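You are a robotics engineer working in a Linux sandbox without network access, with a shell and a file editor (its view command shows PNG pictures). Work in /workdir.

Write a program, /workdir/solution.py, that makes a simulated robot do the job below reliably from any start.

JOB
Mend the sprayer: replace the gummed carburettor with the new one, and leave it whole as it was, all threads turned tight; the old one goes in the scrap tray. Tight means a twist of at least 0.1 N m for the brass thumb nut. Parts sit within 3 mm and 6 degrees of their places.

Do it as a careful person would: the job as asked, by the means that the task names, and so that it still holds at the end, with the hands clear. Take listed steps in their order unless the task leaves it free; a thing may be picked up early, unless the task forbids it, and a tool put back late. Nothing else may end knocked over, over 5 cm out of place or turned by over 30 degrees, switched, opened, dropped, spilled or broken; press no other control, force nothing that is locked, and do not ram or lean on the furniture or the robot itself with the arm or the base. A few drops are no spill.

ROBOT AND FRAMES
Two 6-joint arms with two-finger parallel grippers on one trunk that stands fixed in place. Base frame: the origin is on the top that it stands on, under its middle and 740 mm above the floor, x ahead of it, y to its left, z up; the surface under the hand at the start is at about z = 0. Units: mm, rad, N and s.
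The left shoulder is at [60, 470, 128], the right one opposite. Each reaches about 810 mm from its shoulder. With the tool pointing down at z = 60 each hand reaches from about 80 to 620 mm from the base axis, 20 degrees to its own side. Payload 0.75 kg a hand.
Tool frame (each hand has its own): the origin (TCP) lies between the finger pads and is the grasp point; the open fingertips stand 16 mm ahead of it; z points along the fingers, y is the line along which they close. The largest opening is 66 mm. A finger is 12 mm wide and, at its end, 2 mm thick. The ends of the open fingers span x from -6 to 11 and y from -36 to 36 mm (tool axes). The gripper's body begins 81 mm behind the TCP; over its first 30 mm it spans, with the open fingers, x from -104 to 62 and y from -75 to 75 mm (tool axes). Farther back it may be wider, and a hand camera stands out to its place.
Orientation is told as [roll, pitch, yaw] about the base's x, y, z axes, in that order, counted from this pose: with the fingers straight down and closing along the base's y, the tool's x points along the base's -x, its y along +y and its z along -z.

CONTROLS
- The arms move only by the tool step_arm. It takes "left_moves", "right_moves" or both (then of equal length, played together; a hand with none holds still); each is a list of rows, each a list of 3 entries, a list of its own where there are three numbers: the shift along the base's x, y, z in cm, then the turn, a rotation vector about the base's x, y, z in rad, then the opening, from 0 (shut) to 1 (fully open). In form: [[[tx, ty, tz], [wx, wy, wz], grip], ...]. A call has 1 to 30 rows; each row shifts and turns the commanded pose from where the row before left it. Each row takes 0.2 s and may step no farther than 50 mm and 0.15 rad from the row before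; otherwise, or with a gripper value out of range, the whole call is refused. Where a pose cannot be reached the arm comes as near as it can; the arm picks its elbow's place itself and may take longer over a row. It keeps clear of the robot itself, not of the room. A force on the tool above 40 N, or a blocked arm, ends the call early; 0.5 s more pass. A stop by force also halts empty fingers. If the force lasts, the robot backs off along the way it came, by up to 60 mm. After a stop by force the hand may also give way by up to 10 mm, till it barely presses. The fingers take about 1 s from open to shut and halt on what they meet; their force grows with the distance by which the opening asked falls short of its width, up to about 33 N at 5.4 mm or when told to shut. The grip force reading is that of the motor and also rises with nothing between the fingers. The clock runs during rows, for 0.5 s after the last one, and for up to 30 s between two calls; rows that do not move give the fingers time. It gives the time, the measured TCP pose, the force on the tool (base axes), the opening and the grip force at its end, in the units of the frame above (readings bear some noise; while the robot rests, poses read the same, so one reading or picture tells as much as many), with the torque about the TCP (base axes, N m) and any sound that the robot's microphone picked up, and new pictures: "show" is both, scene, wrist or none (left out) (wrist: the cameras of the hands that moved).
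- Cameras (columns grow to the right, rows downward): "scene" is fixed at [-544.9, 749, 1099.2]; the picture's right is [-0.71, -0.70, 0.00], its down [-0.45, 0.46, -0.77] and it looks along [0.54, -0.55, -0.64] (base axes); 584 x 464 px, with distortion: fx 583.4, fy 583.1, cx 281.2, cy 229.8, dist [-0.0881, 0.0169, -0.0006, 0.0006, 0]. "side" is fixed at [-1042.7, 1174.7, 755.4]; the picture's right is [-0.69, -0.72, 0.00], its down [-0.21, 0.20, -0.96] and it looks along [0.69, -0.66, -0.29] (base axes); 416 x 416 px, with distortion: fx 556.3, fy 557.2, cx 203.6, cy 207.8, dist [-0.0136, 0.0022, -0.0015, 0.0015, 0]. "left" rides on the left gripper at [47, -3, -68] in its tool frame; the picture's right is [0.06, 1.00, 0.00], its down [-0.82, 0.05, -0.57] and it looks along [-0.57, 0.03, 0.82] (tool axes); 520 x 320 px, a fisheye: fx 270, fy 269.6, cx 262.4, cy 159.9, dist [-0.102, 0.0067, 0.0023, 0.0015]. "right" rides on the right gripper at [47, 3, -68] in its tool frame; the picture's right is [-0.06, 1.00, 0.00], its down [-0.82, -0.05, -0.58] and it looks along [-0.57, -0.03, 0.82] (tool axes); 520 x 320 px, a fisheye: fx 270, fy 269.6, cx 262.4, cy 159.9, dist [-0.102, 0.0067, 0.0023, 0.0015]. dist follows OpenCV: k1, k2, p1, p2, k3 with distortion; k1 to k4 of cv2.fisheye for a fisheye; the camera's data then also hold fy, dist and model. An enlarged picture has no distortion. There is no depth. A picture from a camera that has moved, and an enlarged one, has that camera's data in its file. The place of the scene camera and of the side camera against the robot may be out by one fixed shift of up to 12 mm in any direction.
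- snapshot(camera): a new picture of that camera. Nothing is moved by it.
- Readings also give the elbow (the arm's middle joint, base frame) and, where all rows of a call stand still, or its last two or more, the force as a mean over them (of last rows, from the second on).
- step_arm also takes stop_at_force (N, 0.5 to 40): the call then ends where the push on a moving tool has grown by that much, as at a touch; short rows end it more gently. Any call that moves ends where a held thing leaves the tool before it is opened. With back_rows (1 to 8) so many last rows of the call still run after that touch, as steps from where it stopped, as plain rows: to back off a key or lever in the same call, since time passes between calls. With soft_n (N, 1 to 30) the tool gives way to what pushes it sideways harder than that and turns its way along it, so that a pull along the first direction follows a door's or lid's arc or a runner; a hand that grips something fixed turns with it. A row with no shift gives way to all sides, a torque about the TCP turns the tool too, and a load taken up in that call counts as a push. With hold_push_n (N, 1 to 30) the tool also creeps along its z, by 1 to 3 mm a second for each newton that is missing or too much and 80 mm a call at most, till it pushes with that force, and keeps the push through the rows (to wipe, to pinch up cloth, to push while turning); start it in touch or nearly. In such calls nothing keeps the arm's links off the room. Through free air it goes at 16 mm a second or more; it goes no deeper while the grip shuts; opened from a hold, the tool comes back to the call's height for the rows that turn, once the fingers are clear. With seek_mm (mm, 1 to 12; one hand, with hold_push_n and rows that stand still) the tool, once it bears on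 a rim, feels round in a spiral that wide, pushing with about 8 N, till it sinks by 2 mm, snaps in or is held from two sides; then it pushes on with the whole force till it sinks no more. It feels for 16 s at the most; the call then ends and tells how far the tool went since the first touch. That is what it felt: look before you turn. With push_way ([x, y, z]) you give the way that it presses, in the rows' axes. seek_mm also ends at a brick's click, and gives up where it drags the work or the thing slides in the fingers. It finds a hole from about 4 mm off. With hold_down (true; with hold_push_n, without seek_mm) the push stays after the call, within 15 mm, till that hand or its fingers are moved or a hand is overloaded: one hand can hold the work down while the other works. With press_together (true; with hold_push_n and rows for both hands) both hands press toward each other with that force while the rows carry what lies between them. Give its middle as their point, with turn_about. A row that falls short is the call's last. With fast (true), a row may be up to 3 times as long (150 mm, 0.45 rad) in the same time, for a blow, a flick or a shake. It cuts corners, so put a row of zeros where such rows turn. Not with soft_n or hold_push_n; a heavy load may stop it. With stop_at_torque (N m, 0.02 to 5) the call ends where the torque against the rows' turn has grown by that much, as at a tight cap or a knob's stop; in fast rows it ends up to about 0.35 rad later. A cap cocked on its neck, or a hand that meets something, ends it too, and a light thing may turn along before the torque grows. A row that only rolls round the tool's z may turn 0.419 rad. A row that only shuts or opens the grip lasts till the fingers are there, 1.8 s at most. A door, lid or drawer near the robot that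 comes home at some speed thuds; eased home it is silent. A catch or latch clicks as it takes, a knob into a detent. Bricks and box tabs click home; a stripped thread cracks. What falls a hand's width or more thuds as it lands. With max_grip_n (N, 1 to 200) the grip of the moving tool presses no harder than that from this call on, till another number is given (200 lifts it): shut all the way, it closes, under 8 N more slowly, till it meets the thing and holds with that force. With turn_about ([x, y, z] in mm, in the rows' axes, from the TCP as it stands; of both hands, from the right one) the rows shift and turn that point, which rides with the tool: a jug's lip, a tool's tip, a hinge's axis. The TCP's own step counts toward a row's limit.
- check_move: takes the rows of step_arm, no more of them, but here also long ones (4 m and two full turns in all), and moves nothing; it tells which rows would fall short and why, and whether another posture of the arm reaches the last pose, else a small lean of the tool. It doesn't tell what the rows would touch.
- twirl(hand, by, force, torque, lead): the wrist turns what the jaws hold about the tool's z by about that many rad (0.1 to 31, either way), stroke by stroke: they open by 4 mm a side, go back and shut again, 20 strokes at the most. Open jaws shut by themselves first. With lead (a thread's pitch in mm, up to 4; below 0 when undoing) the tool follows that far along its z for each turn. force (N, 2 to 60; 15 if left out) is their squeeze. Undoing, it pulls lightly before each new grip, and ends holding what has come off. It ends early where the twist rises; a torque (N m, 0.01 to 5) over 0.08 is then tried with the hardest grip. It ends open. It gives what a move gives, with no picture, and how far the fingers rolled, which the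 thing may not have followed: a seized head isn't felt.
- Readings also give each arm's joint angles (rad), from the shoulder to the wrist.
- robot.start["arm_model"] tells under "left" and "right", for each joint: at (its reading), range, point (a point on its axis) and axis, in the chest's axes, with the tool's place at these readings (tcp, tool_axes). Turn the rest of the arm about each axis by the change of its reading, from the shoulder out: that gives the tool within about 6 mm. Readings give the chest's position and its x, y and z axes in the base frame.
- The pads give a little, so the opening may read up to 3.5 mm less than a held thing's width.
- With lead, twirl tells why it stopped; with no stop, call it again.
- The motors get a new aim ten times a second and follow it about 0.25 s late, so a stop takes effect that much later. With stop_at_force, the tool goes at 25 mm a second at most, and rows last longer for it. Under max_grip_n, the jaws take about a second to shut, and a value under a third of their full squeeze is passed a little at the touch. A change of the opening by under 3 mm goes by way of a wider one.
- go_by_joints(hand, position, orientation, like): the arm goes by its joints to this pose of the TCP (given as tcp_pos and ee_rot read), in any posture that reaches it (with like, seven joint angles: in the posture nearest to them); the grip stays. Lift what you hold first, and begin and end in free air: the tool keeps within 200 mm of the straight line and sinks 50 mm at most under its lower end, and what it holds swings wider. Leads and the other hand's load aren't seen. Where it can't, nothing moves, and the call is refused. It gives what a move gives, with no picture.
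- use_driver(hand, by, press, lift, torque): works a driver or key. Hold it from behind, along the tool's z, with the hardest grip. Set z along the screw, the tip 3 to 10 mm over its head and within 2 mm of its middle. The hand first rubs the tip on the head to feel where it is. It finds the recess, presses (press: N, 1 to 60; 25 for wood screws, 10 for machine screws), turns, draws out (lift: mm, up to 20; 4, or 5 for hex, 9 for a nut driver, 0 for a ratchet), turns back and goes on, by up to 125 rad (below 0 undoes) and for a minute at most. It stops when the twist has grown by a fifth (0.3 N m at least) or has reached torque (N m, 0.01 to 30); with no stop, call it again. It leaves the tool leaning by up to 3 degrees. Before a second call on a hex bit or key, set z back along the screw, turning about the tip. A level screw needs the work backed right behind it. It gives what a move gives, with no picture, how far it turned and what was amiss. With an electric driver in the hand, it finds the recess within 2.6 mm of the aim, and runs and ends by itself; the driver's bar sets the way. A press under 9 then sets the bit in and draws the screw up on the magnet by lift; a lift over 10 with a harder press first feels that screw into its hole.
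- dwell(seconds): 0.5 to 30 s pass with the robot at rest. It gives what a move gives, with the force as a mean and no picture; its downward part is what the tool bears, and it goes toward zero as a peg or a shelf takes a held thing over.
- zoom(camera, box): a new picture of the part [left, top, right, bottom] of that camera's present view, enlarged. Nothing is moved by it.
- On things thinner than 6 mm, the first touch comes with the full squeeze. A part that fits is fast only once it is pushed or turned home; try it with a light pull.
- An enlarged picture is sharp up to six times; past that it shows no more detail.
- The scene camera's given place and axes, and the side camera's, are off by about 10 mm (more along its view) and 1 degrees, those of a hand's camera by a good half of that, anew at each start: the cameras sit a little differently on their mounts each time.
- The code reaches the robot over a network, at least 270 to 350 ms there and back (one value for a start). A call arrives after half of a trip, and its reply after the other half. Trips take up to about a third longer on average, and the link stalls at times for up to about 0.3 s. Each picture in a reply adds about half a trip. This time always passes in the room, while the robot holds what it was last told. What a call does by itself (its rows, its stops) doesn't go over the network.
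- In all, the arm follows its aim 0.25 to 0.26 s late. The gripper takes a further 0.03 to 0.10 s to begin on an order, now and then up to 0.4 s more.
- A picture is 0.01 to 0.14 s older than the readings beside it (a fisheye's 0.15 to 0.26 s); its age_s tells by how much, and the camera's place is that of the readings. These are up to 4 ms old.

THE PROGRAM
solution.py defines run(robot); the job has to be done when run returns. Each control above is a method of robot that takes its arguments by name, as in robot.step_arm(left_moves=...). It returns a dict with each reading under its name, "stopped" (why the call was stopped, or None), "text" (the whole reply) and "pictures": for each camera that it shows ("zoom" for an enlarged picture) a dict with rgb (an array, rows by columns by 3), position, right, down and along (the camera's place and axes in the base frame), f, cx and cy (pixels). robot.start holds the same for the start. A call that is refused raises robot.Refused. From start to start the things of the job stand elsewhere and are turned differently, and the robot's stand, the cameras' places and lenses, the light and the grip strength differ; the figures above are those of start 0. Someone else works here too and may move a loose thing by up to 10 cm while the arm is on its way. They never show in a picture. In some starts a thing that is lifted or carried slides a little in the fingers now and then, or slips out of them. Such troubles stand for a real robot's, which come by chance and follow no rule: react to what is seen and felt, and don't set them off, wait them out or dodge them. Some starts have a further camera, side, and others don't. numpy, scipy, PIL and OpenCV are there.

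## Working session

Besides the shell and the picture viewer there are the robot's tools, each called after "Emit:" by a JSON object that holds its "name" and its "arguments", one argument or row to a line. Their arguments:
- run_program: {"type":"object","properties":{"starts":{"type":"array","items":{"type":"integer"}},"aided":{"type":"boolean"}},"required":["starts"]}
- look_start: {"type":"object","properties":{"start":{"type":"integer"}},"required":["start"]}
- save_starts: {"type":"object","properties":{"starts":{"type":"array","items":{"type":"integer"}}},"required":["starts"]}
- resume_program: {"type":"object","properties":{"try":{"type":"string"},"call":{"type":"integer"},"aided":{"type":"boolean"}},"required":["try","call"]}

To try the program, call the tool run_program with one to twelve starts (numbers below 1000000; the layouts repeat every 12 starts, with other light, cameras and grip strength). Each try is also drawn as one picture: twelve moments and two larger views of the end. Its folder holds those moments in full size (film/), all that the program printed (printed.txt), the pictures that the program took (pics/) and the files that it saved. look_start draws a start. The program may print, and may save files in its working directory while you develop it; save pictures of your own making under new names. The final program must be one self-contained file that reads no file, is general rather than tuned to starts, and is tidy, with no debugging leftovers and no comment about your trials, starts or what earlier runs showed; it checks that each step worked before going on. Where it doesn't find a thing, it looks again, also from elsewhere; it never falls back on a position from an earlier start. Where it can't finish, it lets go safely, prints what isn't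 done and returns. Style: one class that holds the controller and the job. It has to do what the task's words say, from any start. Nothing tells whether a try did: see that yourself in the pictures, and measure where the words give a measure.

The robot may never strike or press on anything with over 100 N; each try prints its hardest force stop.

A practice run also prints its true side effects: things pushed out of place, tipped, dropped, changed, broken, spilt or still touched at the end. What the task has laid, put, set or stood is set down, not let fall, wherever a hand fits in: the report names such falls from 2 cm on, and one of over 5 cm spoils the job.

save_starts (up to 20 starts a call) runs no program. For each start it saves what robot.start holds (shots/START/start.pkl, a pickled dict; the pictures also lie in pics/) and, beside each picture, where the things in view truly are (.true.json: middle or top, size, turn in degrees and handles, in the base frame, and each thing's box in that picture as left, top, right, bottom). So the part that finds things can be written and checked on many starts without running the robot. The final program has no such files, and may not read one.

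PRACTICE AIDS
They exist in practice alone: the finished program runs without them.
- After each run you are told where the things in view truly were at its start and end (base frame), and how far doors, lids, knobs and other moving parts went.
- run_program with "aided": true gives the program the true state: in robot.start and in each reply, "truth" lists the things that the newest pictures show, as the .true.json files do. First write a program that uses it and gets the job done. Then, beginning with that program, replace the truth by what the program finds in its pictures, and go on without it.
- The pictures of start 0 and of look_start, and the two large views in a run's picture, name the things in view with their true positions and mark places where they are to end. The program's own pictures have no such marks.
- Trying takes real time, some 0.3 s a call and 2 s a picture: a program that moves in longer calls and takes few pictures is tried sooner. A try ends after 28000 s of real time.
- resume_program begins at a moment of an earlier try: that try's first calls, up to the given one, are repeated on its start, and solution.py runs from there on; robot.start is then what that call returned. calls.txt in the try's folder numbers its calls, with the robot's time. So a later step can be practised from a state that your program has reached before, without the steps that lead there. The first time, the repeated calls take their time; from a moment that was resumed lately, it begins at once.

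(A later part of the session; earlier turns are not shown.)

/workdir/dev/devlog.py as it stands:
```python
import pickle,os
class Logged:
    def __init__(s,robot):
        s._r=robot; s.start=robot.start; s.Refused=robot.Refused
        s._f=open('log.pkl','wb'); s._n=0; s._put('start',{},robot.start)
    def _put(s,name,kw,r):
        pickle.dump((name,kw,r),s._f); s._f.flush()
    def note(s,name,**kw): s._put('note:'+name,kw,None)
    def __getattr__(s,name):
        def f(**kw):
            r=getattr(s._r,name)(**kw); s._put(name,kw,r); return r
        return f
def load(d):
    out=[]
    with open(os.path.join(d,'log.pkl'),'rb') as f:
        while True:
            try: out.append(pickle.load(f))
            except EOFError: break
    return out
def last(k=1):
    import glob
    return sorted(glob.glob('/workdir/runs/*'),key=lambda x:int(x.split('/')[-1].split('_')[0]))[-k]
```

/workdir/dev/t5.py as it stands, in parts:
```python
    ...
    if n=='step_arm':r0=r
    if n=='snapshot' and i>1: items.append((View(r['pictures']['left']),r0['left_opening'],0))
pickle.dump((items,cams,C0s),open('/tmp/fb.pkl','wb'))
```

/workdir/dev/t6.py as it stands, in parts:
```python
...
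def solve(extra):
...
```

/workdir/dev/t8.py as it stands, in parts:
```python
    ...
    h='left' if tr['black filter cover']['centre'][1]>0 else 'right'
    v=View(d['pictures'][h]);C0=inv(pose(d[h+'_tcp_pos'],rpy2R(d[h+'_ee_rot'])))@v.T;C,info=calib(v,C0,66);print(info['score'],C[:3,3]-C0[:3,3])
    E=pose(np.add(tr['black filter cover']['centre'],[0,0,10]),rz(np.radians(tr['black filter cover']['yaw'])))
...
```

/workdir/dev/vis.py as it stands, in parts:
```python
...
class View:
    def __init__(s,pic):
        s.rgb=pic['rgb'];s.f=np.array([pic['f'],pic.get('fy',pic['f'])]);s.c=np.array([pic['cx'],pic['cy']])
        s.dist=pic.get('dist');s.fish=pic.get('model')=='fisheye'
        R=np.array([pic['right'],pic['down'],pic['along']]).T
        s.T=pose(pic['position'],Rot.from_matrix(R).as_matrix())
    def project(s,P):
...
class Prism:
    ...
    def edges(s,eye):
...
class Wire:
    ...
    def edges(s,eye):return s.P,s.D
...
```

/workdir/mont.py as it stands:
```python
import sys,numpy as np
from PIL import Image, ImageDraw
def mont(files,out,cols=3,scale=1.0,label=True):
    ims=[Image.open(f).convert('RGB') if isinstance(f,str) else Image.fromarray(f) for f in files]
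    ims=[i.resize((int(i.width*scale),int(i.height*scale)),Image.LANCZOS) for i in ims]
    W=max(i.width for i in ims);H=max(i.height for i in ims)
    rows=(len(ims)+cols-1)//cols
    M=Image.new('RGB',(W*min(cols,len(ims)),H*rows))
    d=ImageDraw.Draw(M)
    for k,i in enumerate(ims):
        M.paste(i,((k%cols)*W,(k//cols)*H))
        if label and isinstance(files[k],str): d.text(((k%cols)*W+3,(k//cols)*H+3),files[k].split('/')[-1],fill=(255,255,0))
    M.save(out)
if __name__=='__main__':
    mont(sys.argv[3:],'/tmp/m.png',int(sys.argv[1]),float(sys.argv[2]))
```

```bash
cd /workdir
cat > dev/core.py <<'EOF'
from types import SimpleNamespace

import cv2
import numpy as np
from scipy.spatial.transform import Rotation

# ---------------------------------------------------------------- poses

def pose(p=(0, 0, 0), R=None):
    T = np.eye(4)
    T[:3, 3] = p
    if R is not None:
        T[:3, :3] = R
    return T


def rx(a):
    c, s = np.cos(a), np.sin(a)
    return np.array([[1, 0, 0], [0, c, -s], [0, s, c]])


def ry(a):
    c, s = np.cos(a), np.sin(a)
    return np.array([[c, 0, s], [0, 1, 0], [-s, 0, c]])


def rz(a):
    c, s = np.cos(a), np.sin(a)
    return np.array([[c, -s, 0], [s, c, 0], [0, 0, 1]])


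def level(x, y, z, yaw=0.0):
    return pose((x, y, z), rz(yaw))


def yaw_of(T):
    return np.arctan2(T[1, 0], T[0, 0])


def inv(T):
    return pose(-T[:3, :3].T @ T[:3, 3], T[:3, :3].T)


def carry(T, P):
    return np.asarray(P, float) @ T[:3, :3].T + T[:3, 3]


def rotvec(R):
    return Rotation.from_matrix(R).as_rotvec()


def twist(x):
    return pose(x[:3], cv2.Rodrigues(np.array(x[3:], float))[0])


def untwist(T):
    return np.r_[T[:3, 3], rotvec(T[:3, :3])]


def raised(T, dz):
    return pose((0, 0, dz)) @ T


def unit(v):
    return v / (np.linalg.norm(v, axis=-1, keepdims=True) + 1e-12)


# ---------------------------------------------------------------- arm

DOWN = np.diag([-1.0, 1.0, -1.0])
SIDE = {"left": -1, "right": 1}
UPPER, CRANK, FORE, HAND = np.hypot(300, 60), np.arctan2(60, 300), 300.0, 199.8
JAWS = 66.0


def shoulder(hand):
    return np.array([60.0, -470.0 * SIDE[hand], 128.0])


def forward(hand, q):
    g = SIDE[hand]
    waist = rz(g * q[0])
    elbow = shoulder(hand) + waist @ ry(q[1] + CRANK)[:, 2] * UPPER
    R = waist @ ry(q[1] + q[2])
    wrist = elbow + R[:, 2] * FORE
    R = R @ rz(g * q[3]) @ ry(q[4]) @ rz(g * q[5])
    return pose(wrist + R[:, 2] * HAND, R)


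def joints(hand, T):
    g = SIDE[hand]
    d = T[:3, 3] - T[:3, 2] * HAND - shoulder(hand)
    span = min(np.linalg.norm(d), UPPER + FORE - 1e-3)
    waist = np.arctan2(d[1], d[0])
    upper = np.arctan2(np.hypot(d[0], d[1]), d[2])
    upper -= np.arccos((UPPER**2 + span**2 - FORE**2) / (2 * UPPER * span))
    bend = np.pi - np.arccos((UPPER**2 + FORE**2 - span**2) / (2 * UPPER * FORE))
    M = (rz(waist) @ ry(upper + bend)).T @ T[:3, :3]
    return np.array([g * waist, upper - CRANK, bend + CRANK, g * np.arctan2(M[1, 2], M[0, 2]),
                     np.arccos(np.clip(M[2, 2], -1, 1)), g * np.arctan2(M[2, 1], -M[2, 0])])


def joint_error(q, k):
    """How far the joints truly stand from their readings: offsets k[:6], sag k[6:9]."""
    tool = np.sin(q[1] + q[2] + q[4])
    fore = np.sin(q[1] + q[2]) + 0.25 * tool
    upper = fore + 1.5 * np.sin(q[1] + CRANK)
    return k[:6] + np.array([0, k[6] * upper, k[7] * fore, 0, k[8] * tool, 0])


# ---------------------------------------------------------------- cameras

def make_view(picture):
    axes = np.array([picture["right"], picture["down"], picture["along"]]).T
    rgb = np.ascontiguousarray(picture["rgb"])
    soft = cv2.GaussianBlur(np.sqrt(rgb.astype(np.float32) + 8) * 16, (0, 0), 0.8)
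    return SimpleNamespace(
        rgb=rgb, gx=cv2.Sobel(soft, cv2.CV_32F, 1, 0) / 8, gy=cv2.Sobel(soft, cv2.CV_32F, 0, 1) / 8,
        f=np.array([picture["f"], picture.get("fy", picture["f"])]),
        c=np.array([picture["cx"], picture["cy"]]), dist=picture.get("dist"),
        fisheye=picture.get("model") == "fisheye", blind=np.zeros(rgb.shape[:2], bool),
        pose=pose(picture["position"], Rotation.from_matrix(axes).as_matrix()))


def project(view, P):
    k = view.dist
    if view.fisheye:
        r = np.hypot(P[..., 0], P[..., 1]) + 1e-9
        t = np.arctan2(r, P[..., 2])
        u = t * t
        xy = P[..., :2] * (t * (1 + u * (k[0] + u * (k[1] + u * (k[2] + u * k[3])))) / r)[..., None]
    else:
        xy = P[..., :2] / np.maximum(P[..., 2:], 1e-3)
        if k is not None:
            u = np.minimum((xy * xy).sum(-1, keepdims=True), 1.5)
            xy = xy * (1 + u * (k[0] + u * k[1]))
    return xy * view.f + view.c


def sight_line(view, uv):
    want = (np.asarray(uv, float) - view.c) / view.f
    xy = want.copy()
    for _ in range(12):
        if view.fisheye:
            t = np.linalg.norm(xy, axis=-1, keepdims=True) + 1e-9
            ray = np.concatenate([xy * np.sin(t) / t, np.cos(t)], -1)
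        else:
            ray = unit(np.concatenate([xy, np.ones_like(xy[..., :1])], -1))
        xy += want - (project(view, ray) - view.c) / view.f
    return ray


def sample(image, uv, how=cv2.INTER_LINEAR):
    m = uv.reshape(-1, uv.shape[-2], 2).astype(np.float32)
    out = np.concatenate([cv2.remap(image, m[i:i + 30000], None, how) for i in range(0, len(m), 30000)])
    return out.reshape(uv.shape[:-1] + image.shape[2:])


# ---------------------------------------------------------------- shapes and their outlines

def rounded(a, b, r, at=(0, 0)):
    t = (np.linspace(0, np.pi / 2, 6) + np.arange(4)[:, None] * np.pi / 2)
    corners = np.array([[1, 1], [-1, 1], [-1, -1], [1, -1]]) * [a / 2 - r, b / 2 - r]
    return (corners[:, None] + r * np.stack([np.cos(t), np.sin(t)], -1)).reshape(-1, 2) + at


def circle(r, at=(0, 0)):
    t = np.arange(24) * np.pi / 12
    return r * np.c_[np.cos(t), np.sin(t)] + at


def trace(polygon, z, step):
    """Points (first three columns) and directions (last three) along a level polygon."""
    e = np.roll(polygon, -1, 0) - polygon
    ends = np.r_[0, np.cumsum(np.linalg.norm(e, axis=1))]
    n = max(int(ends[-1] / step), 14)
    t = (np.arange(n) + 0.5) * ends[-1] / n
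    i = np.searchsorted(ends, t) - 1
    return np.c_[polygon[i] + unit(e[i]) * (t - ends[i])[:, None], np.full(n, z), unit(e[i]), np.zeros(n)]


def prism(polygon, z0, z1, edges="top bottom side", marks=(), step=2.0):
    """An upright convex solid; edges names the ones that show, marks are openings in its top."""
    e = unit(np.roll(polygon, -1, 0) - polygon)
    n = np.c_[e[:, 1], -e[:, 0]]
    lines = [np.zeros((0, 6))] + [trace(m, z1, step) for m in marks]
    lines += [trace(polygon, z, step) for z, name in ((z1, "top"), (z0, "bottom")) if name in edges]
    return SimpleNamespace(
        polygon=polygon, lines=np.concatenate(lines),
        heights=np.arange(z0 + step / 2, z1, step) if "side" in edges else [],
        normals=np.r_[np.c_[n, np.zeros(len(n))], [[0, 0, 1], [0, 0, -1]]],
        offsets=np.r_[(n * polygon).sum(1), z1, -z0])


def wire(lines):
    return SimpleNamespace(polygon=None, lines=lines, heights=[])


def hidden(solid, eye, P, grow=-0.05):
    """Which of the points P the solid hides from the eye."""
    if solid.polygon is None:
        return np.zeros(len(P), bool)
    rate = (P - eye) @ solid.normals.T
    t = (solid.offsets + grow - solid.normals @ eye) / np.where(rate == 0, 1e-9, rate)
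    enter, leave = np.where(rate < 0, t, 0).max(1), np.where(rate >= 0, t, 9).min(1)
    return (enter < leave) & (enter < 1 - 0.3 / np.linalg.norm(P - eye, axis=1))


def outline(view, T, shape):
    """The points and directions of the edges of shape that show when it stands at T in the camera's frame."""
    eye = inv(T)[:3, 3]
    lines = [s.lines for s in shape]
    for s in shape:
        if len(s.heights):
            facing = s.normals[:-2] @ eye > s.offsets[:-2]
            for corner in s.polygon[facing != np.roll(facing, 1)]:
                lines.append(np.array([[*corner, z, 0, 0, 1] for z in s.heights]))
    lines = np.concatenate(lines)
    uv = project(view, carry(T, lines[:, :3]))
    keep = ((uv > 3) & (uv < np.array(view.blind.shape[::-1]) - 4)).all(1)
    lines, uv = lines[keep], uv[keep].astype(int)
    lines = lines[~view.blind[uv[:, 1], uv[:, 0]]]
    for s in shape:
        lines = lines[~hidden(s, eye, lines[:, :3])]
    return lines[:, :3], lines[:, 3:]


def edge_pixels(view, T, P, D):
    uv = project(view, carry(T, P))
    t = unit(project(view, carry(T, P + 0.2 * D)) - uv)
    return uv, np.stack([t[..., 1], -t[..., 0]], -1)


def edge_strength(view, uv, n, how=cv2.INTER_CUBIC):
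    gx, gy = sample(view.gx, uv, how), sample(view.gy, uv, how)
    across = np.linalg.norm(gx * n[..., :1] + gy * n[..., 1:], axis=-1)
    along = np.linalg.norm(gx * n[..., 1:] - gy * n[..., :1], axis=-1)
    return np.maximum(across - 0.5 * along, 0)


def slide(view, T, shape, reach, turns=(0,), scales=(1,)):
    """Poses near T, best first, at which the outline lies on edges after a shift of up to reach pixels."""
    P, D = outline(view, T, shape)
    if len(P) < 12:
        return [T]
    pick = np.linspace(0, len(P) - 1, min(len(P), 90)).astype(int)
    P, D = P[pick], D[pick]
    s = np.arange(-reach, reach + 1, 2.0)
    shifts = np.stack(np.meshgrid(s, s), -1).reshape(-1, 2)
    found = []
    for turn in turns:
        for scale in scales:
            middle = carry(T, P.mean(0))
            T1 = pose(middle * (scale - 1)) @ T @ level(0, 0, 0, turn)
            uv, n = edge_pixels(view, T1, P, D)
            score = np.tanh(edge_strength(view, uv + shifts[:, None], n, cv2.INTER_LINEAR) / 6).mean(1)
            middle = carry(T1, P.mean(0))
            there = sight_line(view, project(view, middle) + shifts[score.argmax()]) * np.linalg.norm(middle)
            found.append((score.max(), pose(there - middle) @ T1))
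    return [T1 for _, T1 in sorted(found, key=lambda f: -f[0])]


def fit(view, T, shape, prior, spread, ranges=(6, 4, 3, 2, 2)):
    """Draws the outline of shape onto the picture's edges; spread is the covariance of the prior pose."""
    stiffness = np.linalg.inv(spread)
    for reach in ranges:
        P, D = outline(view, T, shape)
        if len(P) < 12:
            return SimpleNamespace(T=T, score=0.0, information=np.zeros((6, 6)), doubt=0.0)
        uv, n = edge_pixels(view, T, P, D)
        s = np.arange(-reach - 1.5, reach + 1.51, 0.5)
        profile = edge_strength(view, uv[:, None] + s[:, None] * n[:, None], n[:, None])
        a, b, c = profile[:, :-2], profile[:, 1:-1], profile[:, 2:]
        place = s[1:-1] + np.clip(0.25 * (a - c) / np.minimum(a - 2 * b + c, -1e-6), -0.5, 0.5)
        merit = np.where((b >= a) & (b > c), np.tanh(np.maximum(b - 1, 0) / 6), 0)
        rows = np.arange(len(P))
        for step in range(5):
            moved = [((project(view, carry(T @ twist(e), P)) - uv) * n).sum(1)
                     for e in np.r_[np.zeros((1, 6)), np.eye(6) * 1e-4]]
            J = (np.array(moved[1:]) - moved[0]).T / 1e-4
            gap = moved[0][:, None] - place
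            weight = merit / (1 + (gap / max(reach * 0.5 * 0.85**step, 0.7))**2)**1.5
            best = weight.argmax(1)
            gap, weight = gap[rows, best], weight[rows, best] * 0.25
            information = J.T @ (J * weight[:, None])
            off = untwist(inv(prior) @ T)
            T = T @ twist(-np.linalg.solve(information + stiffness, J.T @ (weight * gap) + stiffness @ off))
    good = (merit[rows, best] > 0.15) & (abs(gap) < 1)
    return SimpleNamespace(T=T, score=good.mean(), information=information, doubt=off @ stiffness @ off,
                           P=P, good=good)


def sigmas(*s):
    return np.diag(np.square(s))


# Straight edges of one finger that the hand's camera sees, from the middle of its gripping face.
FINGER_EDGES = np.array([[[7.6, 0.0, 16.0], [-0.4, 0.0, 16.0]], [[-1.4, 0.04, 14.01], [-25.06, 6.45, -52.76]],
                         [[9.13, 2.25, 14.64], [18.61, 23.8, -33.7]], [[10.8, 5.96, -43.42], [19.44, 7.16, -52.66]],
                         [[16.21, 7.47, -55.8], [2.0, 7.06, -55.91]]])
FINGER_RIM = np.array([[-25.4, 6.5, -53], [-1.4, 0, 14], [-1.4, 0, 16], [9.1, 0, 16], [9.1, 2.3, 16],
                       [18.6, 24, -33.7], [34, 30, -45], [34, 45, -60], [4, 45, -60]])


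def finger_shape(opening):
    t = np.linspace(0.03, 0.97, 20)[:, None, None]
    P = (FINGER_EDGES[:, 0] * (1 - t) + FINGER_EDGES[:, 1] * t).reshape(-1, 3) + [0, opening / 2, 0]
    lines = np.c_[P, np.tile(unit(FINGER_EDGES[:, 1] - FINGER_EDGES[:, 0]), (20, 1))]
    return [wire(np.r_[lines, lines * [1, -1, 1, 1, -1, 1]])]


def blank(view, polygons, grow=3):
    mask = np.zeros(view.blind.shape, np.uint8)
    for P in polygons:
        cv2.fillPoly(mask, [np.clip(project(view, P), -3000, 3000).round().astype(np.int32)], 1)
    view.blind = view.blind | (cv2.dilate(mask, np.ones((2 * grow + 1,) * 2, np.uint8)) > 0)


# ---------------------------------------------------------------- the parts; each frame lies in the part's underside

STUD = 22.0
CARB_Z, HOUSING_Z, COVER_Z, NUT_Z, STUD_TIP = 142.0, 172.0, 184.0, 204.0, 214.0


def holes(r):
    return [circle(r, (x, 0)) for x in (-STUD, STUD)]


def nut_shape(x=0.0, z=0.0):
    return [prism(circle(9.6, (x, 0)), z + 3, z + 14.6, "top side", step=1.5)]


def filter_shape(z=0.0):
    slots = [rounded(3, 30, 1.45, (x, 0)) for x in (-8.1, -2.7, 2.7, 8.1)]
    return [prism(rounded(76, 56, 7.5), z + 12, z + 32, marks=slots),
            prism(rounded(76, 56, 7.5), z, z + 12, "bottom side")]


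def carb_shape(z=0.0):
    return [prism(rounded(57, 30, 4.5), z, z + 30, marks=holes(3.25) + [circle(7.5)], step=1.5),
            prism(rounded(30, 3, 0.1, (0, -16.3)), z + 2, z + 28, ""),
            prism(circle(9, (0, -24)), z + 6, z + 24, "")]


def shifted(shape, dz):
    out = []
    for s in shape:
        s = SimpleNamespace(**vars(s))
        s.lines = s.lines + [0, 0, dz, 0, 0, 0]
        if s.polygon is not None:
            s.heights = np.add(s.heights, dz)
            s.offsets = s.offsets + s.normals[:, 2] * dz
        out.append(s)
    return out


class Core:
    ARM_SPREAD = np.r_[[0.025, 0.02, 0.02, 0.04, 0.03, 0.04], [0.008, 0.012, 0.008], [0.4, 0.3, 0.7], [0.005] * 3]

    def __init__(self, robot):
        self.robot = robot
        self.now = robot.start
        self.grip = {hand: 1.0 for hand in SIDE}
        self.mount = {}
        self.belief = np.zeros(33)
        self.spread = sigmas(*self.ARM_SPREAD, *self.ARM_SPREAD, 30, 30, 0.2)

    # ------------------------------------------------------------ where the hands are
    def reading(self, hand):
        e = self.now[hand + "_ee_rot"]
        return pose(self.now[hand + "_tcp_pos"], rz(e[2]) @ ry(e[1]) @ rx(e[0]) @ DOWN)

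    def opening(self, hand):
        return self.now[hand + "_opening"]

    def errors(self, hand, belief=None):
        belief = self.belief if belief is None else belief
        return belief[:15] if hand == "left" else belief[15:30]

    def tool(self, hand, belief=None):
        q = joints(hand, self.reading(hand))
        return forward(hand, q + joint_error(q, self.errors(hand, belief)))

    def eye(self, hand, belief=None):
        return twist(self.errors(hand, belief)[9:]) @ self.mount[hand]

    def engine(self, z=0.0, belief=None):
        x, y, yaw = (self.belief if belief is None else belief)[30:]
        return level(x, y, z, yaw)

    def as_read(self, hand, T):
        true = q = joints(hand, T)
        for _ in range(3):
            q = true - joint_error(q, self.errors(hand))
        return forward(hand, q)

    # ------------------------------------------------------------ seeing
    def find_mount(self, hand, picture):
        view = make_view(picture)
        given = inv(self.reading(hand)) @ view.pose
        shape = finger_shape(self.opening(hand))
        P, D = shape[0].lines[::2, :3], shape[0].lines[::2, 3:]
        _, n = edge_pixels(view, inv(given), P, D)
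        s = np.arange(-15, 15.1, 1.5)
        shifts = np.stack(np.meshgrid(s, s, s), -1).reshape(-1, 3)
        grey = cv2.GaussianBlur(np.log(view.rgb.astype(np.float32).mean(2) + 10), (0, 0), 1.5)
        uv = project(view, carry(inv(given), P - shifts[:, None]))
        score = np.tanh(abs(sample(grey, uv + 2.5 * n) - sample(grey, uv - 2.5 * n)) * 1.5).mean(1)
        fits = []
        for _ in range(4):
            shift = shifts[score.argmax()]
            score[np.linalg.norm(shifts - shift, axis=1) < 3] = 0
            T = inv(pose(shift) @ given)
            fits.append(fit(view, T, shape, T, sigmas(5, 5, 5, 0.02, 0.02, 0.02)))
        best = max(fits, key=lambda f: f.score)
        self.mount[hand] = inv(best.T)
        return best.score

    def look(self, hand):
        view = make_view(self.robot.snapshot(camera=hand)["pictures"][hand])
        rim = np.concatenate([np.linspace(a, b, 12) for a, b in zip(FINGER_RIM, np.roll(FINGER_RIM, -1, 0))])
        rim = rim + [0, self.opening(hand) / 2, 0]
        blank(view, [carry(inv(self.eye(hand)), rim * [1, g, 1]) for g in (1, -1)])
        view.pose = self.tool(hand) @ self.eye(hand)
        return view

    def locate(self, hand, view, shape, where, loose=(0, 0, 0), least=0.65, tag=''):
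        """Finds shape near where(belief), learns the arm's errors from it and returns its pose as seen from here."""
        def expected(belief):
            return inv(self.tool(hand, belief) @ self.eye(hand, belief)) @ where(belief)

        T0 = expected(self.belief)
        J = np.array([untwist(inv(T0) @ expected(self.belief + e)) for e in np.eye(33) * 1e-5]).T / 1e-5
        noise = sigmas(0.4 + loose[0], 0.4 + loose[1], 0.6, 0.006, 0.006, 0.004 + loose[2])
        spread = J @ self.spread @ J.T + noise
        depth = np.linalg.norm(T0[:3, 3])
        reach = min(2.5 * np.sqrt(spread[0, 0] + spread[1, 1]) * view.f[0] / depth, 70)
        starts = [T0]
        if reach > 5:
            turn, near = np.sqrt(spread[5, 5]), np.sqrt(spread[2, 2]) / depth
            turns = np.linspace(-2, 2, 2 * min(int(turn / 0.04), 4) + 1) * turn if turn > 0.04 else [0]
            scales = 1 + np.array([-1, 0, 1]) * near if near > 0.03 else [1]
            starts += slide(view, T0, shape, int(reach), turns, scales)[:3]
        best = max((fit(view, T, shape, T0, spread) for T in starts), key=lambda f: f.score - 0.004 * f.doubt)
        self.trace_fit(tag, view, shape, best, T0)
        if best.score < least:
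            return None
        weight = np.linalg.inv(spread + np.linalg.inv(best.information + np.eye(6) * 1e-6))
        step = self.spread @ J.T @ np.linalg.solve(spread, untwist(inv(T0) @ best.T))
        self.belief = self.belief + step
        self.spread = self.spread - self.spread @ J.T @ weight @ J @ self.spread
        view.pose = self.tool(hand) @ self.eye(hand)
        return view.pose @ best.T

    def trace_fit(self, tag, view, shape, best, T0):
        pass

    # ------------------------------------------------------------ moving
    def play(self, hand, steps, **options):
        rows = [[(np.asarray(d, float) / 10).tolist(), np.asarray(w, float).tolist(), self.grip[hand]] for d, w in steps]
        self.now = self.robot.step_arm(**{hand + "_moves": rows}, **options)
        return self.now["stopped"]

    @staticmethod
    def steps(d, w=(0, 0, 0), pace=25.0):
        d, w = np.asarray(d, float), np.asarray(w, float)
        n = int(max(np.ceil(np.linalg.norm(d) / pace), np.ceil(np.linalg.norm(w) / 0.13), 1))
        return [(d / n, w / n)] * n

    def gap(self, hand, T):
        goal, here = self.as_read(hand, T), self.reading(hand)
        return goal[:3, 3] - here[:3, 3], rotvec(goal[:3, :3] @ here[:3, :3].T)

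    def go(self, hand, T, pace=25.0, **options):
        return self.play(hand, self.steps(*self.gap(hand, T), pace), **options)

    def jaws(self, hand, width, **options):
        self.grip[hand] = float(np.clip(width / JAWS, 0, 1))
        return self.play(hand, self.steps((0, 0, 0)), **options)

    def aim(self, hand, T, within=0.5, turn=0.008, tries=8, lift=10.0):
        """Brings the tool over T from above, so that the joints' friction is the same as in the way down that follows."""
        for k in range(tries):
            d, w = self.gap(hand, T)
            self.trace_aim(k, d, w)
            if k and np.linalg.norm(d[:2]) < within and abs(d[2]) < 3 and np.linalg.norm(w) < turn:
                return True
            up = np.array([0, 0, lift])
            gain = 1.0 if k < 2 else 0.8
            self.play(hand, self.steps(gain * d + up, gain * w, 12) + self.steps(-up, pace=2.5))
        return False

    def trace_aim(self, k, d, w):
        pass
EOF
cat > dev/dbg.py <<'EOF'
import pickle,os,sys,numpy as np,cv2
from devlog import Logged
np.set_printoptions(precision=2,suppress=True,linewidth=200)
def make(mod,base):
    class Dbg(base):
        nfit=0;verbose=True
        def trace_fit(s,tag,view,shape,best,T0):
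            x=mod.untwist(mod.inv(T0)@best.T)
            print('  fit',s.nfit,tag,'%.2f'%best.score,'doubt %.1f'%best.doubt,x[:3],np.degrees(x[3:]))
            im=cv2.resize(view.rgb,None,fx=2,fy=2,interpolation=cv2.INTER_CUBIC)
            if hasattr(best,'P'):
                for p,k in zip((mod.project(view,mod.carry(best.T,best.P))+.5)*2-.5,best.good):cv2.circle(im,(int(round(p[0])),int(round(p[1]))),1,(0,255,0) if k else (255,0,255),-1)
            os.makedirs('fits',exist_ok=True);cv2.imwrite('fits/%03d_%s.jpg'%(s.nfit,tag.replace(' ','_')),im[...,::-1]);s.nfit+=1
        def trace_aim(s,k,d,w):
            if s.verbose:print('  aim',k,d,np.degrees(w))
        def say(s,h,tag=''):
            r=s.now;T=s.tool(h)
            print(tag,'t=%.0f'%r['t'],'tool',T[:3,3],np.degrees(mod.Rotation.from_matrix(T[:3,:3]@mod.DOWN).as_euler('xyz')),'F',r[h+'_force'],'M',r[h+'_ft_torque'],'open',r[h+'_opening'],r[h+'_grip_force'],r['stopped'],'|',[l for l in r['text'].split('\n') if not l.startswith(('left_','right_','chest','t:'))])
        def save(s,name):
            st={k:v for k,v in vars(s).items() if k!='robot'}
            pickle.dump(st,open(f'ck_{name}.pkl','wb'));print('CHECKPOINT',name,'calls',s.robot.calls,'t',s.now['t'])
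        def load(s,path):
            vars(s).update(pickle.load(open(path,'rb')))
            if 't' in s.robot.start:s.now=s.robot.start
    return Dbg
EOF
python3 - <<'EOF'
s=open('/workdir/dev/devlog.py').read()
s=s.replace("s._n=0;","s.calls=0;").replace("r=getattr(s._r,name)(**kw);","s.calls+=1;r=getattr(s._r,name)(**kw);")
open('/workdir/dev/devlog.py','w').write(s)
EOF
cat > solution.py <<'EOF'
import sys
sys.path.insert(0,'/workdir/dev')
import core,dbg
from core import *
def run(robot):
    m=dbg.make(core,Core)(dbg.Logged(robot))
    tr={t['name']:t for t in robot.start['truth']};c=tr['black filter cover']
    m.belief[30:]=[c['centre'][0]+8,c['centre'][1]-8,np.radians(c['yaw'])+.05]
    h='left' if c['centre'][1]>0 else 'right';g=SIDE[h]
    print(m.find_mount(h,robot.start['pictures'][h]))
    whole=shifted(filter_shape()+nut_shape(22,32)+nut_shape(-22,32),-32)
    at=lambda b:m.engine(NUT_Z,b)
    def down(p,yaw=0):return pose(p,rz(yaw)@DOWN)
    p=m.tool(h)[:3,3];m.go(h,down([p[0],p[1],300]))
    for yaw,z in ((0,290),(g*1.57,280),(0,262)):
        E=m.engine(z);m.go(h,down(E[:3,3],yaw)@pose((10,0,0)))
        E=m.locate(h,m.look(h),whole,at,tag='engine');print(E[:3,3],m.belief[30:],np.degrees(m.errors(h)[:9]))
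    m.save('cal')
    N=E@pose((22,0,0));T=pose(N[:3,3]+[0,0,4+16],E[:3,:3]@rz(-yaw_of(E))@DOWN)@pose((-1,0,0))
    m.grip[h]=40/66
    m.aim(h,raised(T,18),tries=10,within=.1)
    m.go(h,T,pace=3);m.say(h,'at nut');print(m.gap(h,T));m.look(h)
    m.save('atnut')
    m.jaws(h,0);m.say(h,'shut');m.look(h)
    for k in range(3):
        m.now=m.robot.twirl(hand=h,by=-12,force=15,lead=-.8);m.say(h,'twirl');m.look(h)
        if m.opening(h)<22:break
EOF
```

```text
(no output)
```

Emit:
{"name": "run_program", "arguments": {
  "starts": [7],
  "aided": true
}}

```text
start 7: the program ran to its end; ended at 140 s after 25 calls; force stops 0; side effects: filter nut is still touched; picture: runs/007_start7/film.png
truly, at the start (base frame, mm): new carburettor middle [161.0, -203.0, 15.0], turned 27.0 degrees; cream filter housing middle [145.0, -40.0, 178.0], turned -90.0 degrees; black filter cover middle [145.0, -40.0, 194.0], turned -90.0 degrees; brass thumb nut middle [145.0, -18.0, 211.0], turned -90.0 degrees; brass thumb nut middle [145.0, -62.0, 211.0], turned -90.0 degrees; gummed carburettor middle [141.0, -40.0, 157.0], turned -90.0 degrees; scrap tray top [28.0, -171.0, 4.0], turned 6.0 degrees
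truly, at the end (base frame, mm): new carburettor middle [161.0, -203.0, 15.0], turned 27.0 degrees; cream filter housing middle [145.0, -40.0, 178.0], turned -90.0 degrees; yellow filter foam middle [145.0, -40.0, 187.0], turned -90.0 degrees; black filter cover middle [145.0, -40.0, 194.0], turned -90.0 degrees; brass thumb nut middle [145.0, -18.0, 211.0], turned -90.0 degrees; brass thumb nut middle [145.0, -62.0, 212.0], turned -58.0 degrees; gummed carburettor middle [141.0, -40.0, 157.0], turned -90.0 degrees; scrap tray top [28.0, -171.0, 4.0], turned 6.0 degrees; scrap tray middle [28.0, -171.0, 12.0], turned 6.0 degrees; carburettor leaflet middle [401.0, -1.0, 133.0], turned -109.0 degrees
0.968421052631579
  fit 0 engine 0.91 doubt 1.2 [-14.83  -5.15  -1.27] [ 1.5   0.59 -4.58]
[141.03 -38.24 204.06] [141.15 -38.18  -1.59] [-0.17 -0.19  0.06  1.31  1.04 -0.18 -0.05  0.02 -0.  ]
  fit 1 engine 0.82 doubt 0.7 [0.07 0.33 0.39] [ 0.39 -0.33 -0.04]
[139.89 -36.95 204.18] [139.86 -36.95  -1.59] [-0.14 -0.18  0.03  1.61  0.91 -0.3  -0.02  0.02 -0.  ]
  fit 2 engine 0.84 doubt 0.6 [-0.1  -0.37  0.09] [ 0.25  0.09 -0.06]
[139.62 -37.43 204.04] [139.76 -37.48  -1.59] [-0.27 -0.24  0.11  1.8   0.94 -0.63 -0.03  0.06  0.  ]
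CHECKPOINT cal calls 7 t 17.0
  aim 0 [  8.18 -20.58 -21.39] [ 0.64  0.31 -0.01]
  aim 1 [ 1.48 -2.88  9.31] [ 1.44  0.14 -0.09]
  aim 2 [-0.02 -0.18 -1.09] [-0.05 -0.48 -0.15]
  aim 3 [-0.92  0.92  0.11] [-0.28 -0.19  0.25]
  aim 4 [-0.72  0.82 -3.09] [-0.39  0.27  0.01]
  aim 5 [-0.12  0.52 -1.89] [-0.28  0.26  0.13]
  aim 6 [ 0.18  0.72 -2.49] [-0.28  0.21 -0.15]
  aim 7 [ 1.38 -0.28 -0.99] [-0.45 -0.25 -0.27]
  aim 8 [ 0.28  0.12 -0.59] [ 0.12 -0.08  0.03]
  aim 9 [ 0.08 -0.18 -0.09] [ 0.24 -0.08  0.15]
at nut t=40 tool [140.76 -58.62 220.88] [ 0.13 -0.27 -0.27] F [2.7, 11.7, 7.5] M [-0.21, 0.13, -0.06] open 40.0 0.0 None | ["right joints allow a turn about the tool's z of: [1.571, -4.363]"]
(array([-0.5 , -0.81,  3.12]), array([-0.,  0.,  0.]))
CHECKPOINT atnut calls 19 t 39.6
shut t=42 tool [140.76 -59.82 220.68] [-0.09 -0.32  0.01] F [0.8, 3.1, 7.0] M [-0.32, 0.05, 0.01] open 18.5 31.6 None | ["right joints allow a turn about the tool's z of: [1.571, -4.363]"]
twirl t=110 tool [138.78 -59.96 223.36] [   0.67   -0.07 -115.4 ] F [0.4, 3.0, 2.2] M [-0.17, -0.04, 0.0] open 50.8 0.1 None | ['fingers rolled: -6.405', 'strokes: 6']
twirl t=140 tool [138.98 -59.86 225.15] [   0.61    0.04 -115.5 ] F [0.8, 2.3, -0.4] M [-0.05, -0.07, -0.04] open 19.4 15.3 the arm has no room for the strokes | ['fingers rolled: -0.576', 'strokes: 3', 'stopped: the arm has no room for the strokes']
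```

```bash
cd /workdir; d=$(ls -d runs/* | tail -1); head -c 2500 $d/printed.txt; python3 mont.py 3 1 $(ls $d/pics/*right.png | tail -6)
```

```text
0.968421052631579
  fit 0 engine 0.91 doubt 1.2 [-14.83  -5.15  -1.27] [ 1.5   0.59 -4.58]
[141.03 -38.24 204.06] [141.15 -38.18  -1.59] [-0.17 -0.19  0.06  1.31  1.04 -0.18 -0.05  0.02 -0.  ]
  fit 1 engine 0.82 doubt 0.7 [0.07 0.33 0.39] [ 0.39 -0.33 -0.04]
[139.89 -36.95 204.18] [139.86 -36.95  -1.59] [-0.14 -0.18  0.03  1.61  0.91 -0.3  -0.02  0.02 -0.  ]
  fit 2 engine 0.84 doubt 0.6 [-0.1  -0.37  0.09] [ 0.25  0.09 -0.06]
[139.62 -37.43 204.04] [139.76 -37.48  -1.59] [-0.27 -0.24  0.11  1.8   0.94 -0.63 -0.03  0.06  0.  ]
CHECKPOINT cal calls 7 t 17.0
  aim 0 [  8.18 -20.58 -21.39] [ 0.64  0.31 -0.01]
  aim 1 [ 1.48 -2.88  9.31] [ 1.44  0.14 -0.09]
  aim 2 [-0.02 -0.18 -1.09] [-0.05 -0.48 -0.15]
  aim 3 [-0.92  0.92  0.11] [-0.28 -0.19  0.25]
  aim 4 [-0.72  0.82 -3.09] [-0.39  0.27  0.01]
  aim 5 [-0.12  0.52 -1.89] [-0.28  0.26  0.13]
  aim 6 [ 0.18  0.72 -2.49] [-0.28  0.21 -0.15]
  aim 7 [ 1.38 -0.28 -0.99] [-0.45 -0.25 -0.27]
  aim 8 [ 0.28  0.12 -0.59] [ 0.12 -0.08  0.03]
  aim 9 [ 0.08 -0.18 -0.09] [ 0.24 -0.08  0.15]
at nut t=40 tool [140.76 -58.62 220.88] [ 0.13 -0.27 -0.27] F [2.7, 11.7, 7.5] M [-0.21, 0.13, -0.06] open 40.0 0.0 None | ["right joints allow a turn about the tool's z of: [1.571, -4.363]"]
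(array([-0.5 , -0.81,  3.12]), array([-0.,  0.,  0.]))
CHECKPOINT atnut calls 19 t 39.6
shut t=42 tool [140.76 -59.82 220.68] [-0.09 -0.32  0.01] F [0.8, 3.1, 7.0] M [-0.32, 0.05, 0.01] open 18.5 31.6 None | ["right joints allow a turn about the tool's z of: [1.571, -4.363]"]
twirl t=110 tool [138.78 -59.96 223.36] [   0.67   -0.07 -115.4 ] F [0.4, 3.0, 2.2] M [-0.17, -0.04, 0.0] open 50.8 0.1 None | ['fingers rolled: -6.405', 'strokes: 6']
twirl t=140 tool [138.98 -59.86 225.15] [   0.61    0.04 -115.5 ] F [0.8, 2.3, -0.4] M [-0.05, -0.07, -0.04] open 19.4 15.3 the arm has no room for the strokes | ['fingers rolled: -0.576', 'strokes: 3', 'stopped: the arm has no room for the strokes']
```

View /tmp/m.png

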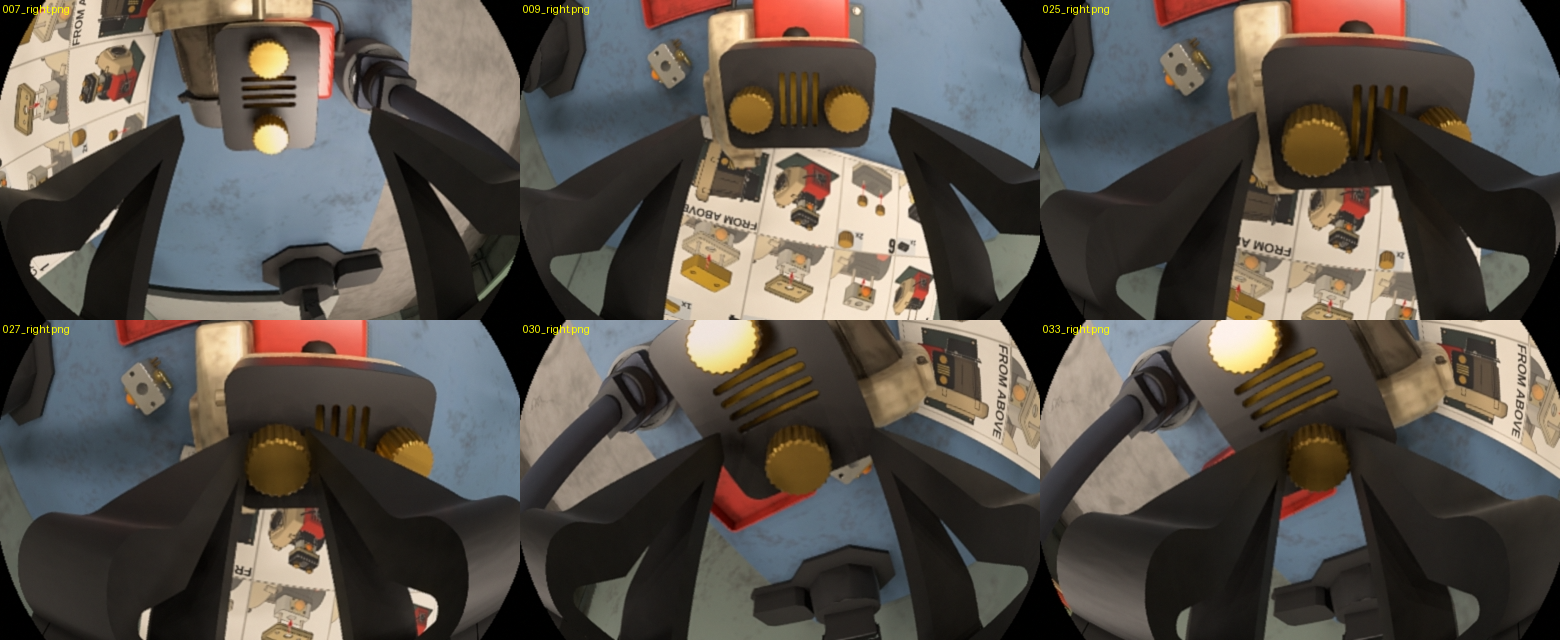

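```bash
cd /workdir && cat > solution.py <<'EOF'
import sys,time
sys.path.insert(0,'/workdir/dev')
import core,dbg
from core import *
def run(robot):
    m=dbg.make(core,Core)(dbg.Logged(robot));m.load('/workdir/runs/007_start7/ck_atnut.pkl');h='right'
    z=m.reading(h)[:3,2]
    for a in (1.5,-4.3):
        n=int(abs(a)/.14)+1
        r=m.robot.check_move(right_moves=[[[0,0,0],list(z*a/n),.6]]*min(n,30));print(a,n,r['text'],list(r))
    def roll(a,**kw):
        n=int(abs(a)/.4)+1;z=m.reading(h)[:3,2];t=time.time()
        m.play(h,[((0,0,0),z*a/n)]*n,**kw);m.say(h,'roll %.1f (%.1fs)'%(a,time.time()-t))
    m.grip[h]=.5
    roll(1.0)
    for k in range(4):
        m.jaws(h,0)
        roll(-4.5)
        m.play(h,m.steps((0,0,8),pace=3));m.say(h,'pull')
        if m.tool(h)[2,3]>231:break
        m.play(h,m.steps((0,0,-8),pace=3))
        m.jaws(h,30)
        roll(4.5)
    m.look(h)
EOF
```

```text
(no output)
```

Emit:
{"name": "resume_program", "arguments": {
  "try": "007_start7",
  "call": 19,
  "aided": true
}}

```text
start 7: the program ran to its end; ended at 92 s after 28 calls; force stops 0; side effects: filter lid is still touched; picture: runs/008_start7/film.png
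truly, at the start (base frame, mm): new carburettor middle [161.0, -203.0, 15.0], turned 27.0 degrees; cream filter housing middle [145.0, -40.0, 178.0], turned -90.0 degrees; black filter cover middle [145.0, -40.0, 194.0], turned -90.0 degrees; brass thumb nut middle [145.0, -18.0, 211.0], turned -90.0 degrees; brass thumb nut middle [145.0, -62.0, 211.0], turned -90.0 degrees; gummed carburettor middle [141.0, -40.0, 157.0], turned -90.0 degrees; scrap tray top [28.0, -171.0, 4.0], turned 6.0 degrees
truly, at the end (base frame, mm): new carburettor middle [161.0, -203.0, 15.0], turned 27.0 degrees; cream filter housing middle [145.0, -40.0, 178.0], turned -90.0 degrees; yellow filter foam middle [145.0, -40.0, 187.0], turned -90.0 degrees; black filter cover middle [145.0, -40.0, 194.0], turned -90.0 degrees; brass thumb nut middle [145.0, -18.0, 211.0], turned -90.0 degrees; brass thumb nut middle [145.0, -62.0, 214.0], turned -169.0 degrees; gummed carburettor middle [141.0, -40.0, 157.0], turned -90.0 degrees; scrap tray top [28.0, -171.0, 4.0], turned 6.0 degrees; scrap tray middle [28.0, -171.0, 12.0], turned 6.0 degrees; carburettor leaflet middle [401.0, -1.0, 133.0], turned -109.0 degrees
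nts allow a turn about the tool's z of: [0.524, -5.411]"]
roll -4.5 (11.1s) t=46 tool [138.25 -59.34 221.87] [   3.57    0.57 -159.92] F [-0.2, 1.5, 3.6] M [0.55, 0.14, 0.03] open 18.5 31.3 None | ["right joints allow a turn about the tool's z of: [5.061, -0.873]"]
pull t=48 tool [138.25 -59.34 221.87] [   3.72    0.51 -159.4 ] F [-1.6, -10.6, -18.3] M [0.66, 0.01, 0.0] open 18.5 31.1 None | ["right joints allow a turn about the tool's z of: [5.061, -0.873]"]
roll 4.5 (7.2s) t=54 tool [134.77 -57.29 221.85] [ -2.42  -3.52 -55.81] F [0.5, 11.2, 9.1] M [-0.22, 0.05, 0.03] open 29.9 0.0 None | ["right joints allow a turn about the tool's z of: [0.524, -5.411]"]
roll -4.5 (9.1s) t=59 tool [141.63 -57.74 222.88] [   4.11   -0.98 -160.28] F [0.4, -0.1, -0.4] M [-0.12, 0.11, -0.04] open 18.4 31.1 None | ["right joints allow a turn about the tool's z of: [5.061, -0.873]"]
pull t=60 tool [141.64 -57.53 222.94] [   4.61   -1.38 -159.92] F [-1.2, -7.3, -13.1] M [0.68, 0.04, -0.01] open 18.5 31.2 None | ["right joints allow a turn about the tool's z of: [5.061, -0.873]"]
roll 4.5 (7.2s) t=67 tool [135.37 -58.04 222.42] [ -3.92  -4.01 -56.  ] F [0.5, 12.2, 8.2] M [-0.28, -0.02, 0.04] open 29.9 0.1 None | ["right joints allow a turn about the tool's z of: [0.524, -5.411]"]
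roll -4.5 (9.1s) t=72 tool [139.98 -58.33 223.06] [   6.09   -2.31 -159.91] F [1.4, 12.2, 9.2] M [-0.13, 0.22, -0.01] open 18.8 31.5 None | ["right joints allow a turn about the tool's z of: [5.061, -0.873]"]
pull t=73 tool [139.99 -58.33 223.09] [   6.25   -2.54 -159.73] F [-1.8, -8.9, -17.6] M [0.65, -0.03, 0.0] open 18.8 30.6 None | ["right joints allow a turn about the tool's z of: [5.061, -0.873]"]
roll 4.5 (7.4s) t=79 tool [133.24 -57.34 223.1 ] [ -5.54  -5.31 -55.7 ] F [-0.9, 9.1, 6.6] M [-0.25, 0.17, 0.05] open 29.4 0.0 None | ["right joints allow a turn about the tool's z of: [0.524, -5.411]"]
roll -4.5 (9.6s) t=84 tool [139.94 -57.9  223.17] [   7.85   -3.82 -159.93] F [1.1, 9.8, 7.6] M [-0.18, 0.02, 0.0] open 18.7 30.9 None | ["right joints allow a turn about the tool's z of: [5.061, -0.873]"]
pull t=85 tool [139.96 -57.79 223.3 ] [   8.24   -4.11 -159.7 ] F [-2.2, -12.3, -17.1] M [0.65, -0.08, -0.01] open 18.7 31.2 None | ["right joints allow a turn about the tool's z of: [5.061, -0.873]"]
roll 4.5 (8.6s) t=92 tool [132.22 -56.42 223.58] [ -7.26  -6.36 -54.95] F [-0.5, 14.6, 8.2] M [-0.24, 0.1, 0.05] open 29.8 0.2 None | ["right joints allow a turn about the tool's z of: [0.524, -5.411]"]
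```

```bash
cd /workdir; d=$(ls -d runs/* | tail -1); head -c 2000 $d/printed.txt
```

```text
1.5 11 every row is in reach ['stopped', 'text', 'every row is in reach', 'truth', 'pictures']
-4.3 31 every row is in reach ['stopped', 'text', 'every row is in reach', 'truth', 'pictures']
roll 1.0 (4.0s) t=42 tool [140.59 -60.18 220.9 ] [  0.63  -1.51 -57.14] F [-0.3, -6.3, -2.3] M [0.33, -0.02, 0.04] open 33.2 0.0 None | ["right joints allow a turn about the tool's z of: [0.524, -5.411]"]
roll -4.5 (11.1s) t=46 tool [138.25 -59.34 221.87] [   3.57    0.57 -159.92] F [-0.2, 1.5, 3.6] M [0.55, 0.14, 0.03] open 18.5 31.3 None | ["right joints allow a turn about the tool's z of: [5.061, -0.873]"]
pull t=48 tool [138.25 -59.34 221.87] [   3.72    0.51 -159.4 ] F [-1.6, -10.6, -18.3] M [0.66, 0.01, 0.0] open 18.5 31.1 None | ["right joints allow a turn about the tool's z of: [5.061, -0.873]"]
roll 4.5 (7.2s) t=54 tool [134.77 -57.29 221.85] [ -2.42  -3.52 -55.81] F [0.5, 11.2, 9.1] M [-0.22, 0.05, 0.03] open 29.9 0.0 None | ["right joints allow a turn about the tool's z of: [0.524, -5.411]"]
roll -4.5 (9.1s) t=59 tool [141.63 -57.74 222.88] [   4.11   -0.98 -160.28] F [0.4, -0.1, -0.4] M [-0.12, 0.11, -0.04] open 18.4 31.1 None | ["right joints allow a turn about the tool's z of: [5.061, -0.873]"]
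pull t=60 tool [141.64 -57.53 222.94] [   4.61   -1.38 -159.92] F [-1.2, -7.3, -13.1] M [0.68, 0.04, -0.01] open 18.5 31.2 None | ["right joints allow a turn about the tool's z of: [5.061, -0.873]"]
roll 4.5 (7.2s) t=67 tool [135.37 -58.04 222.42] [ -3.92  -4.01 -56.  ] F [0.5, 12.2, 8.2] M [-0.28, -0.02, 0.04] open 29.9 0.1 None | ["right joints allow a turn about the tool's z of: [0.524, -5.411]"]
roll -4.5 (9.1s) t=72 tool [139.98 -58.33 223.06] [   6.09   -2.31 -159.91] F [1.4, 12.2, 9.2] M [-0.13, 0.22, -0.01] open 18.8 31.5 None | ["right joints allow a turn about the tool's z of: [5.061, -0.873]"]
pull t=73 tool [139.99 -58.33 223.09] [   6.25   -2.54 -159.73] F [-1.8, -8.9, -17.6] M [0.65, -0.03, 0.0] open 18.8 30.6 None | ["right joints allow a turn about the tool's
```

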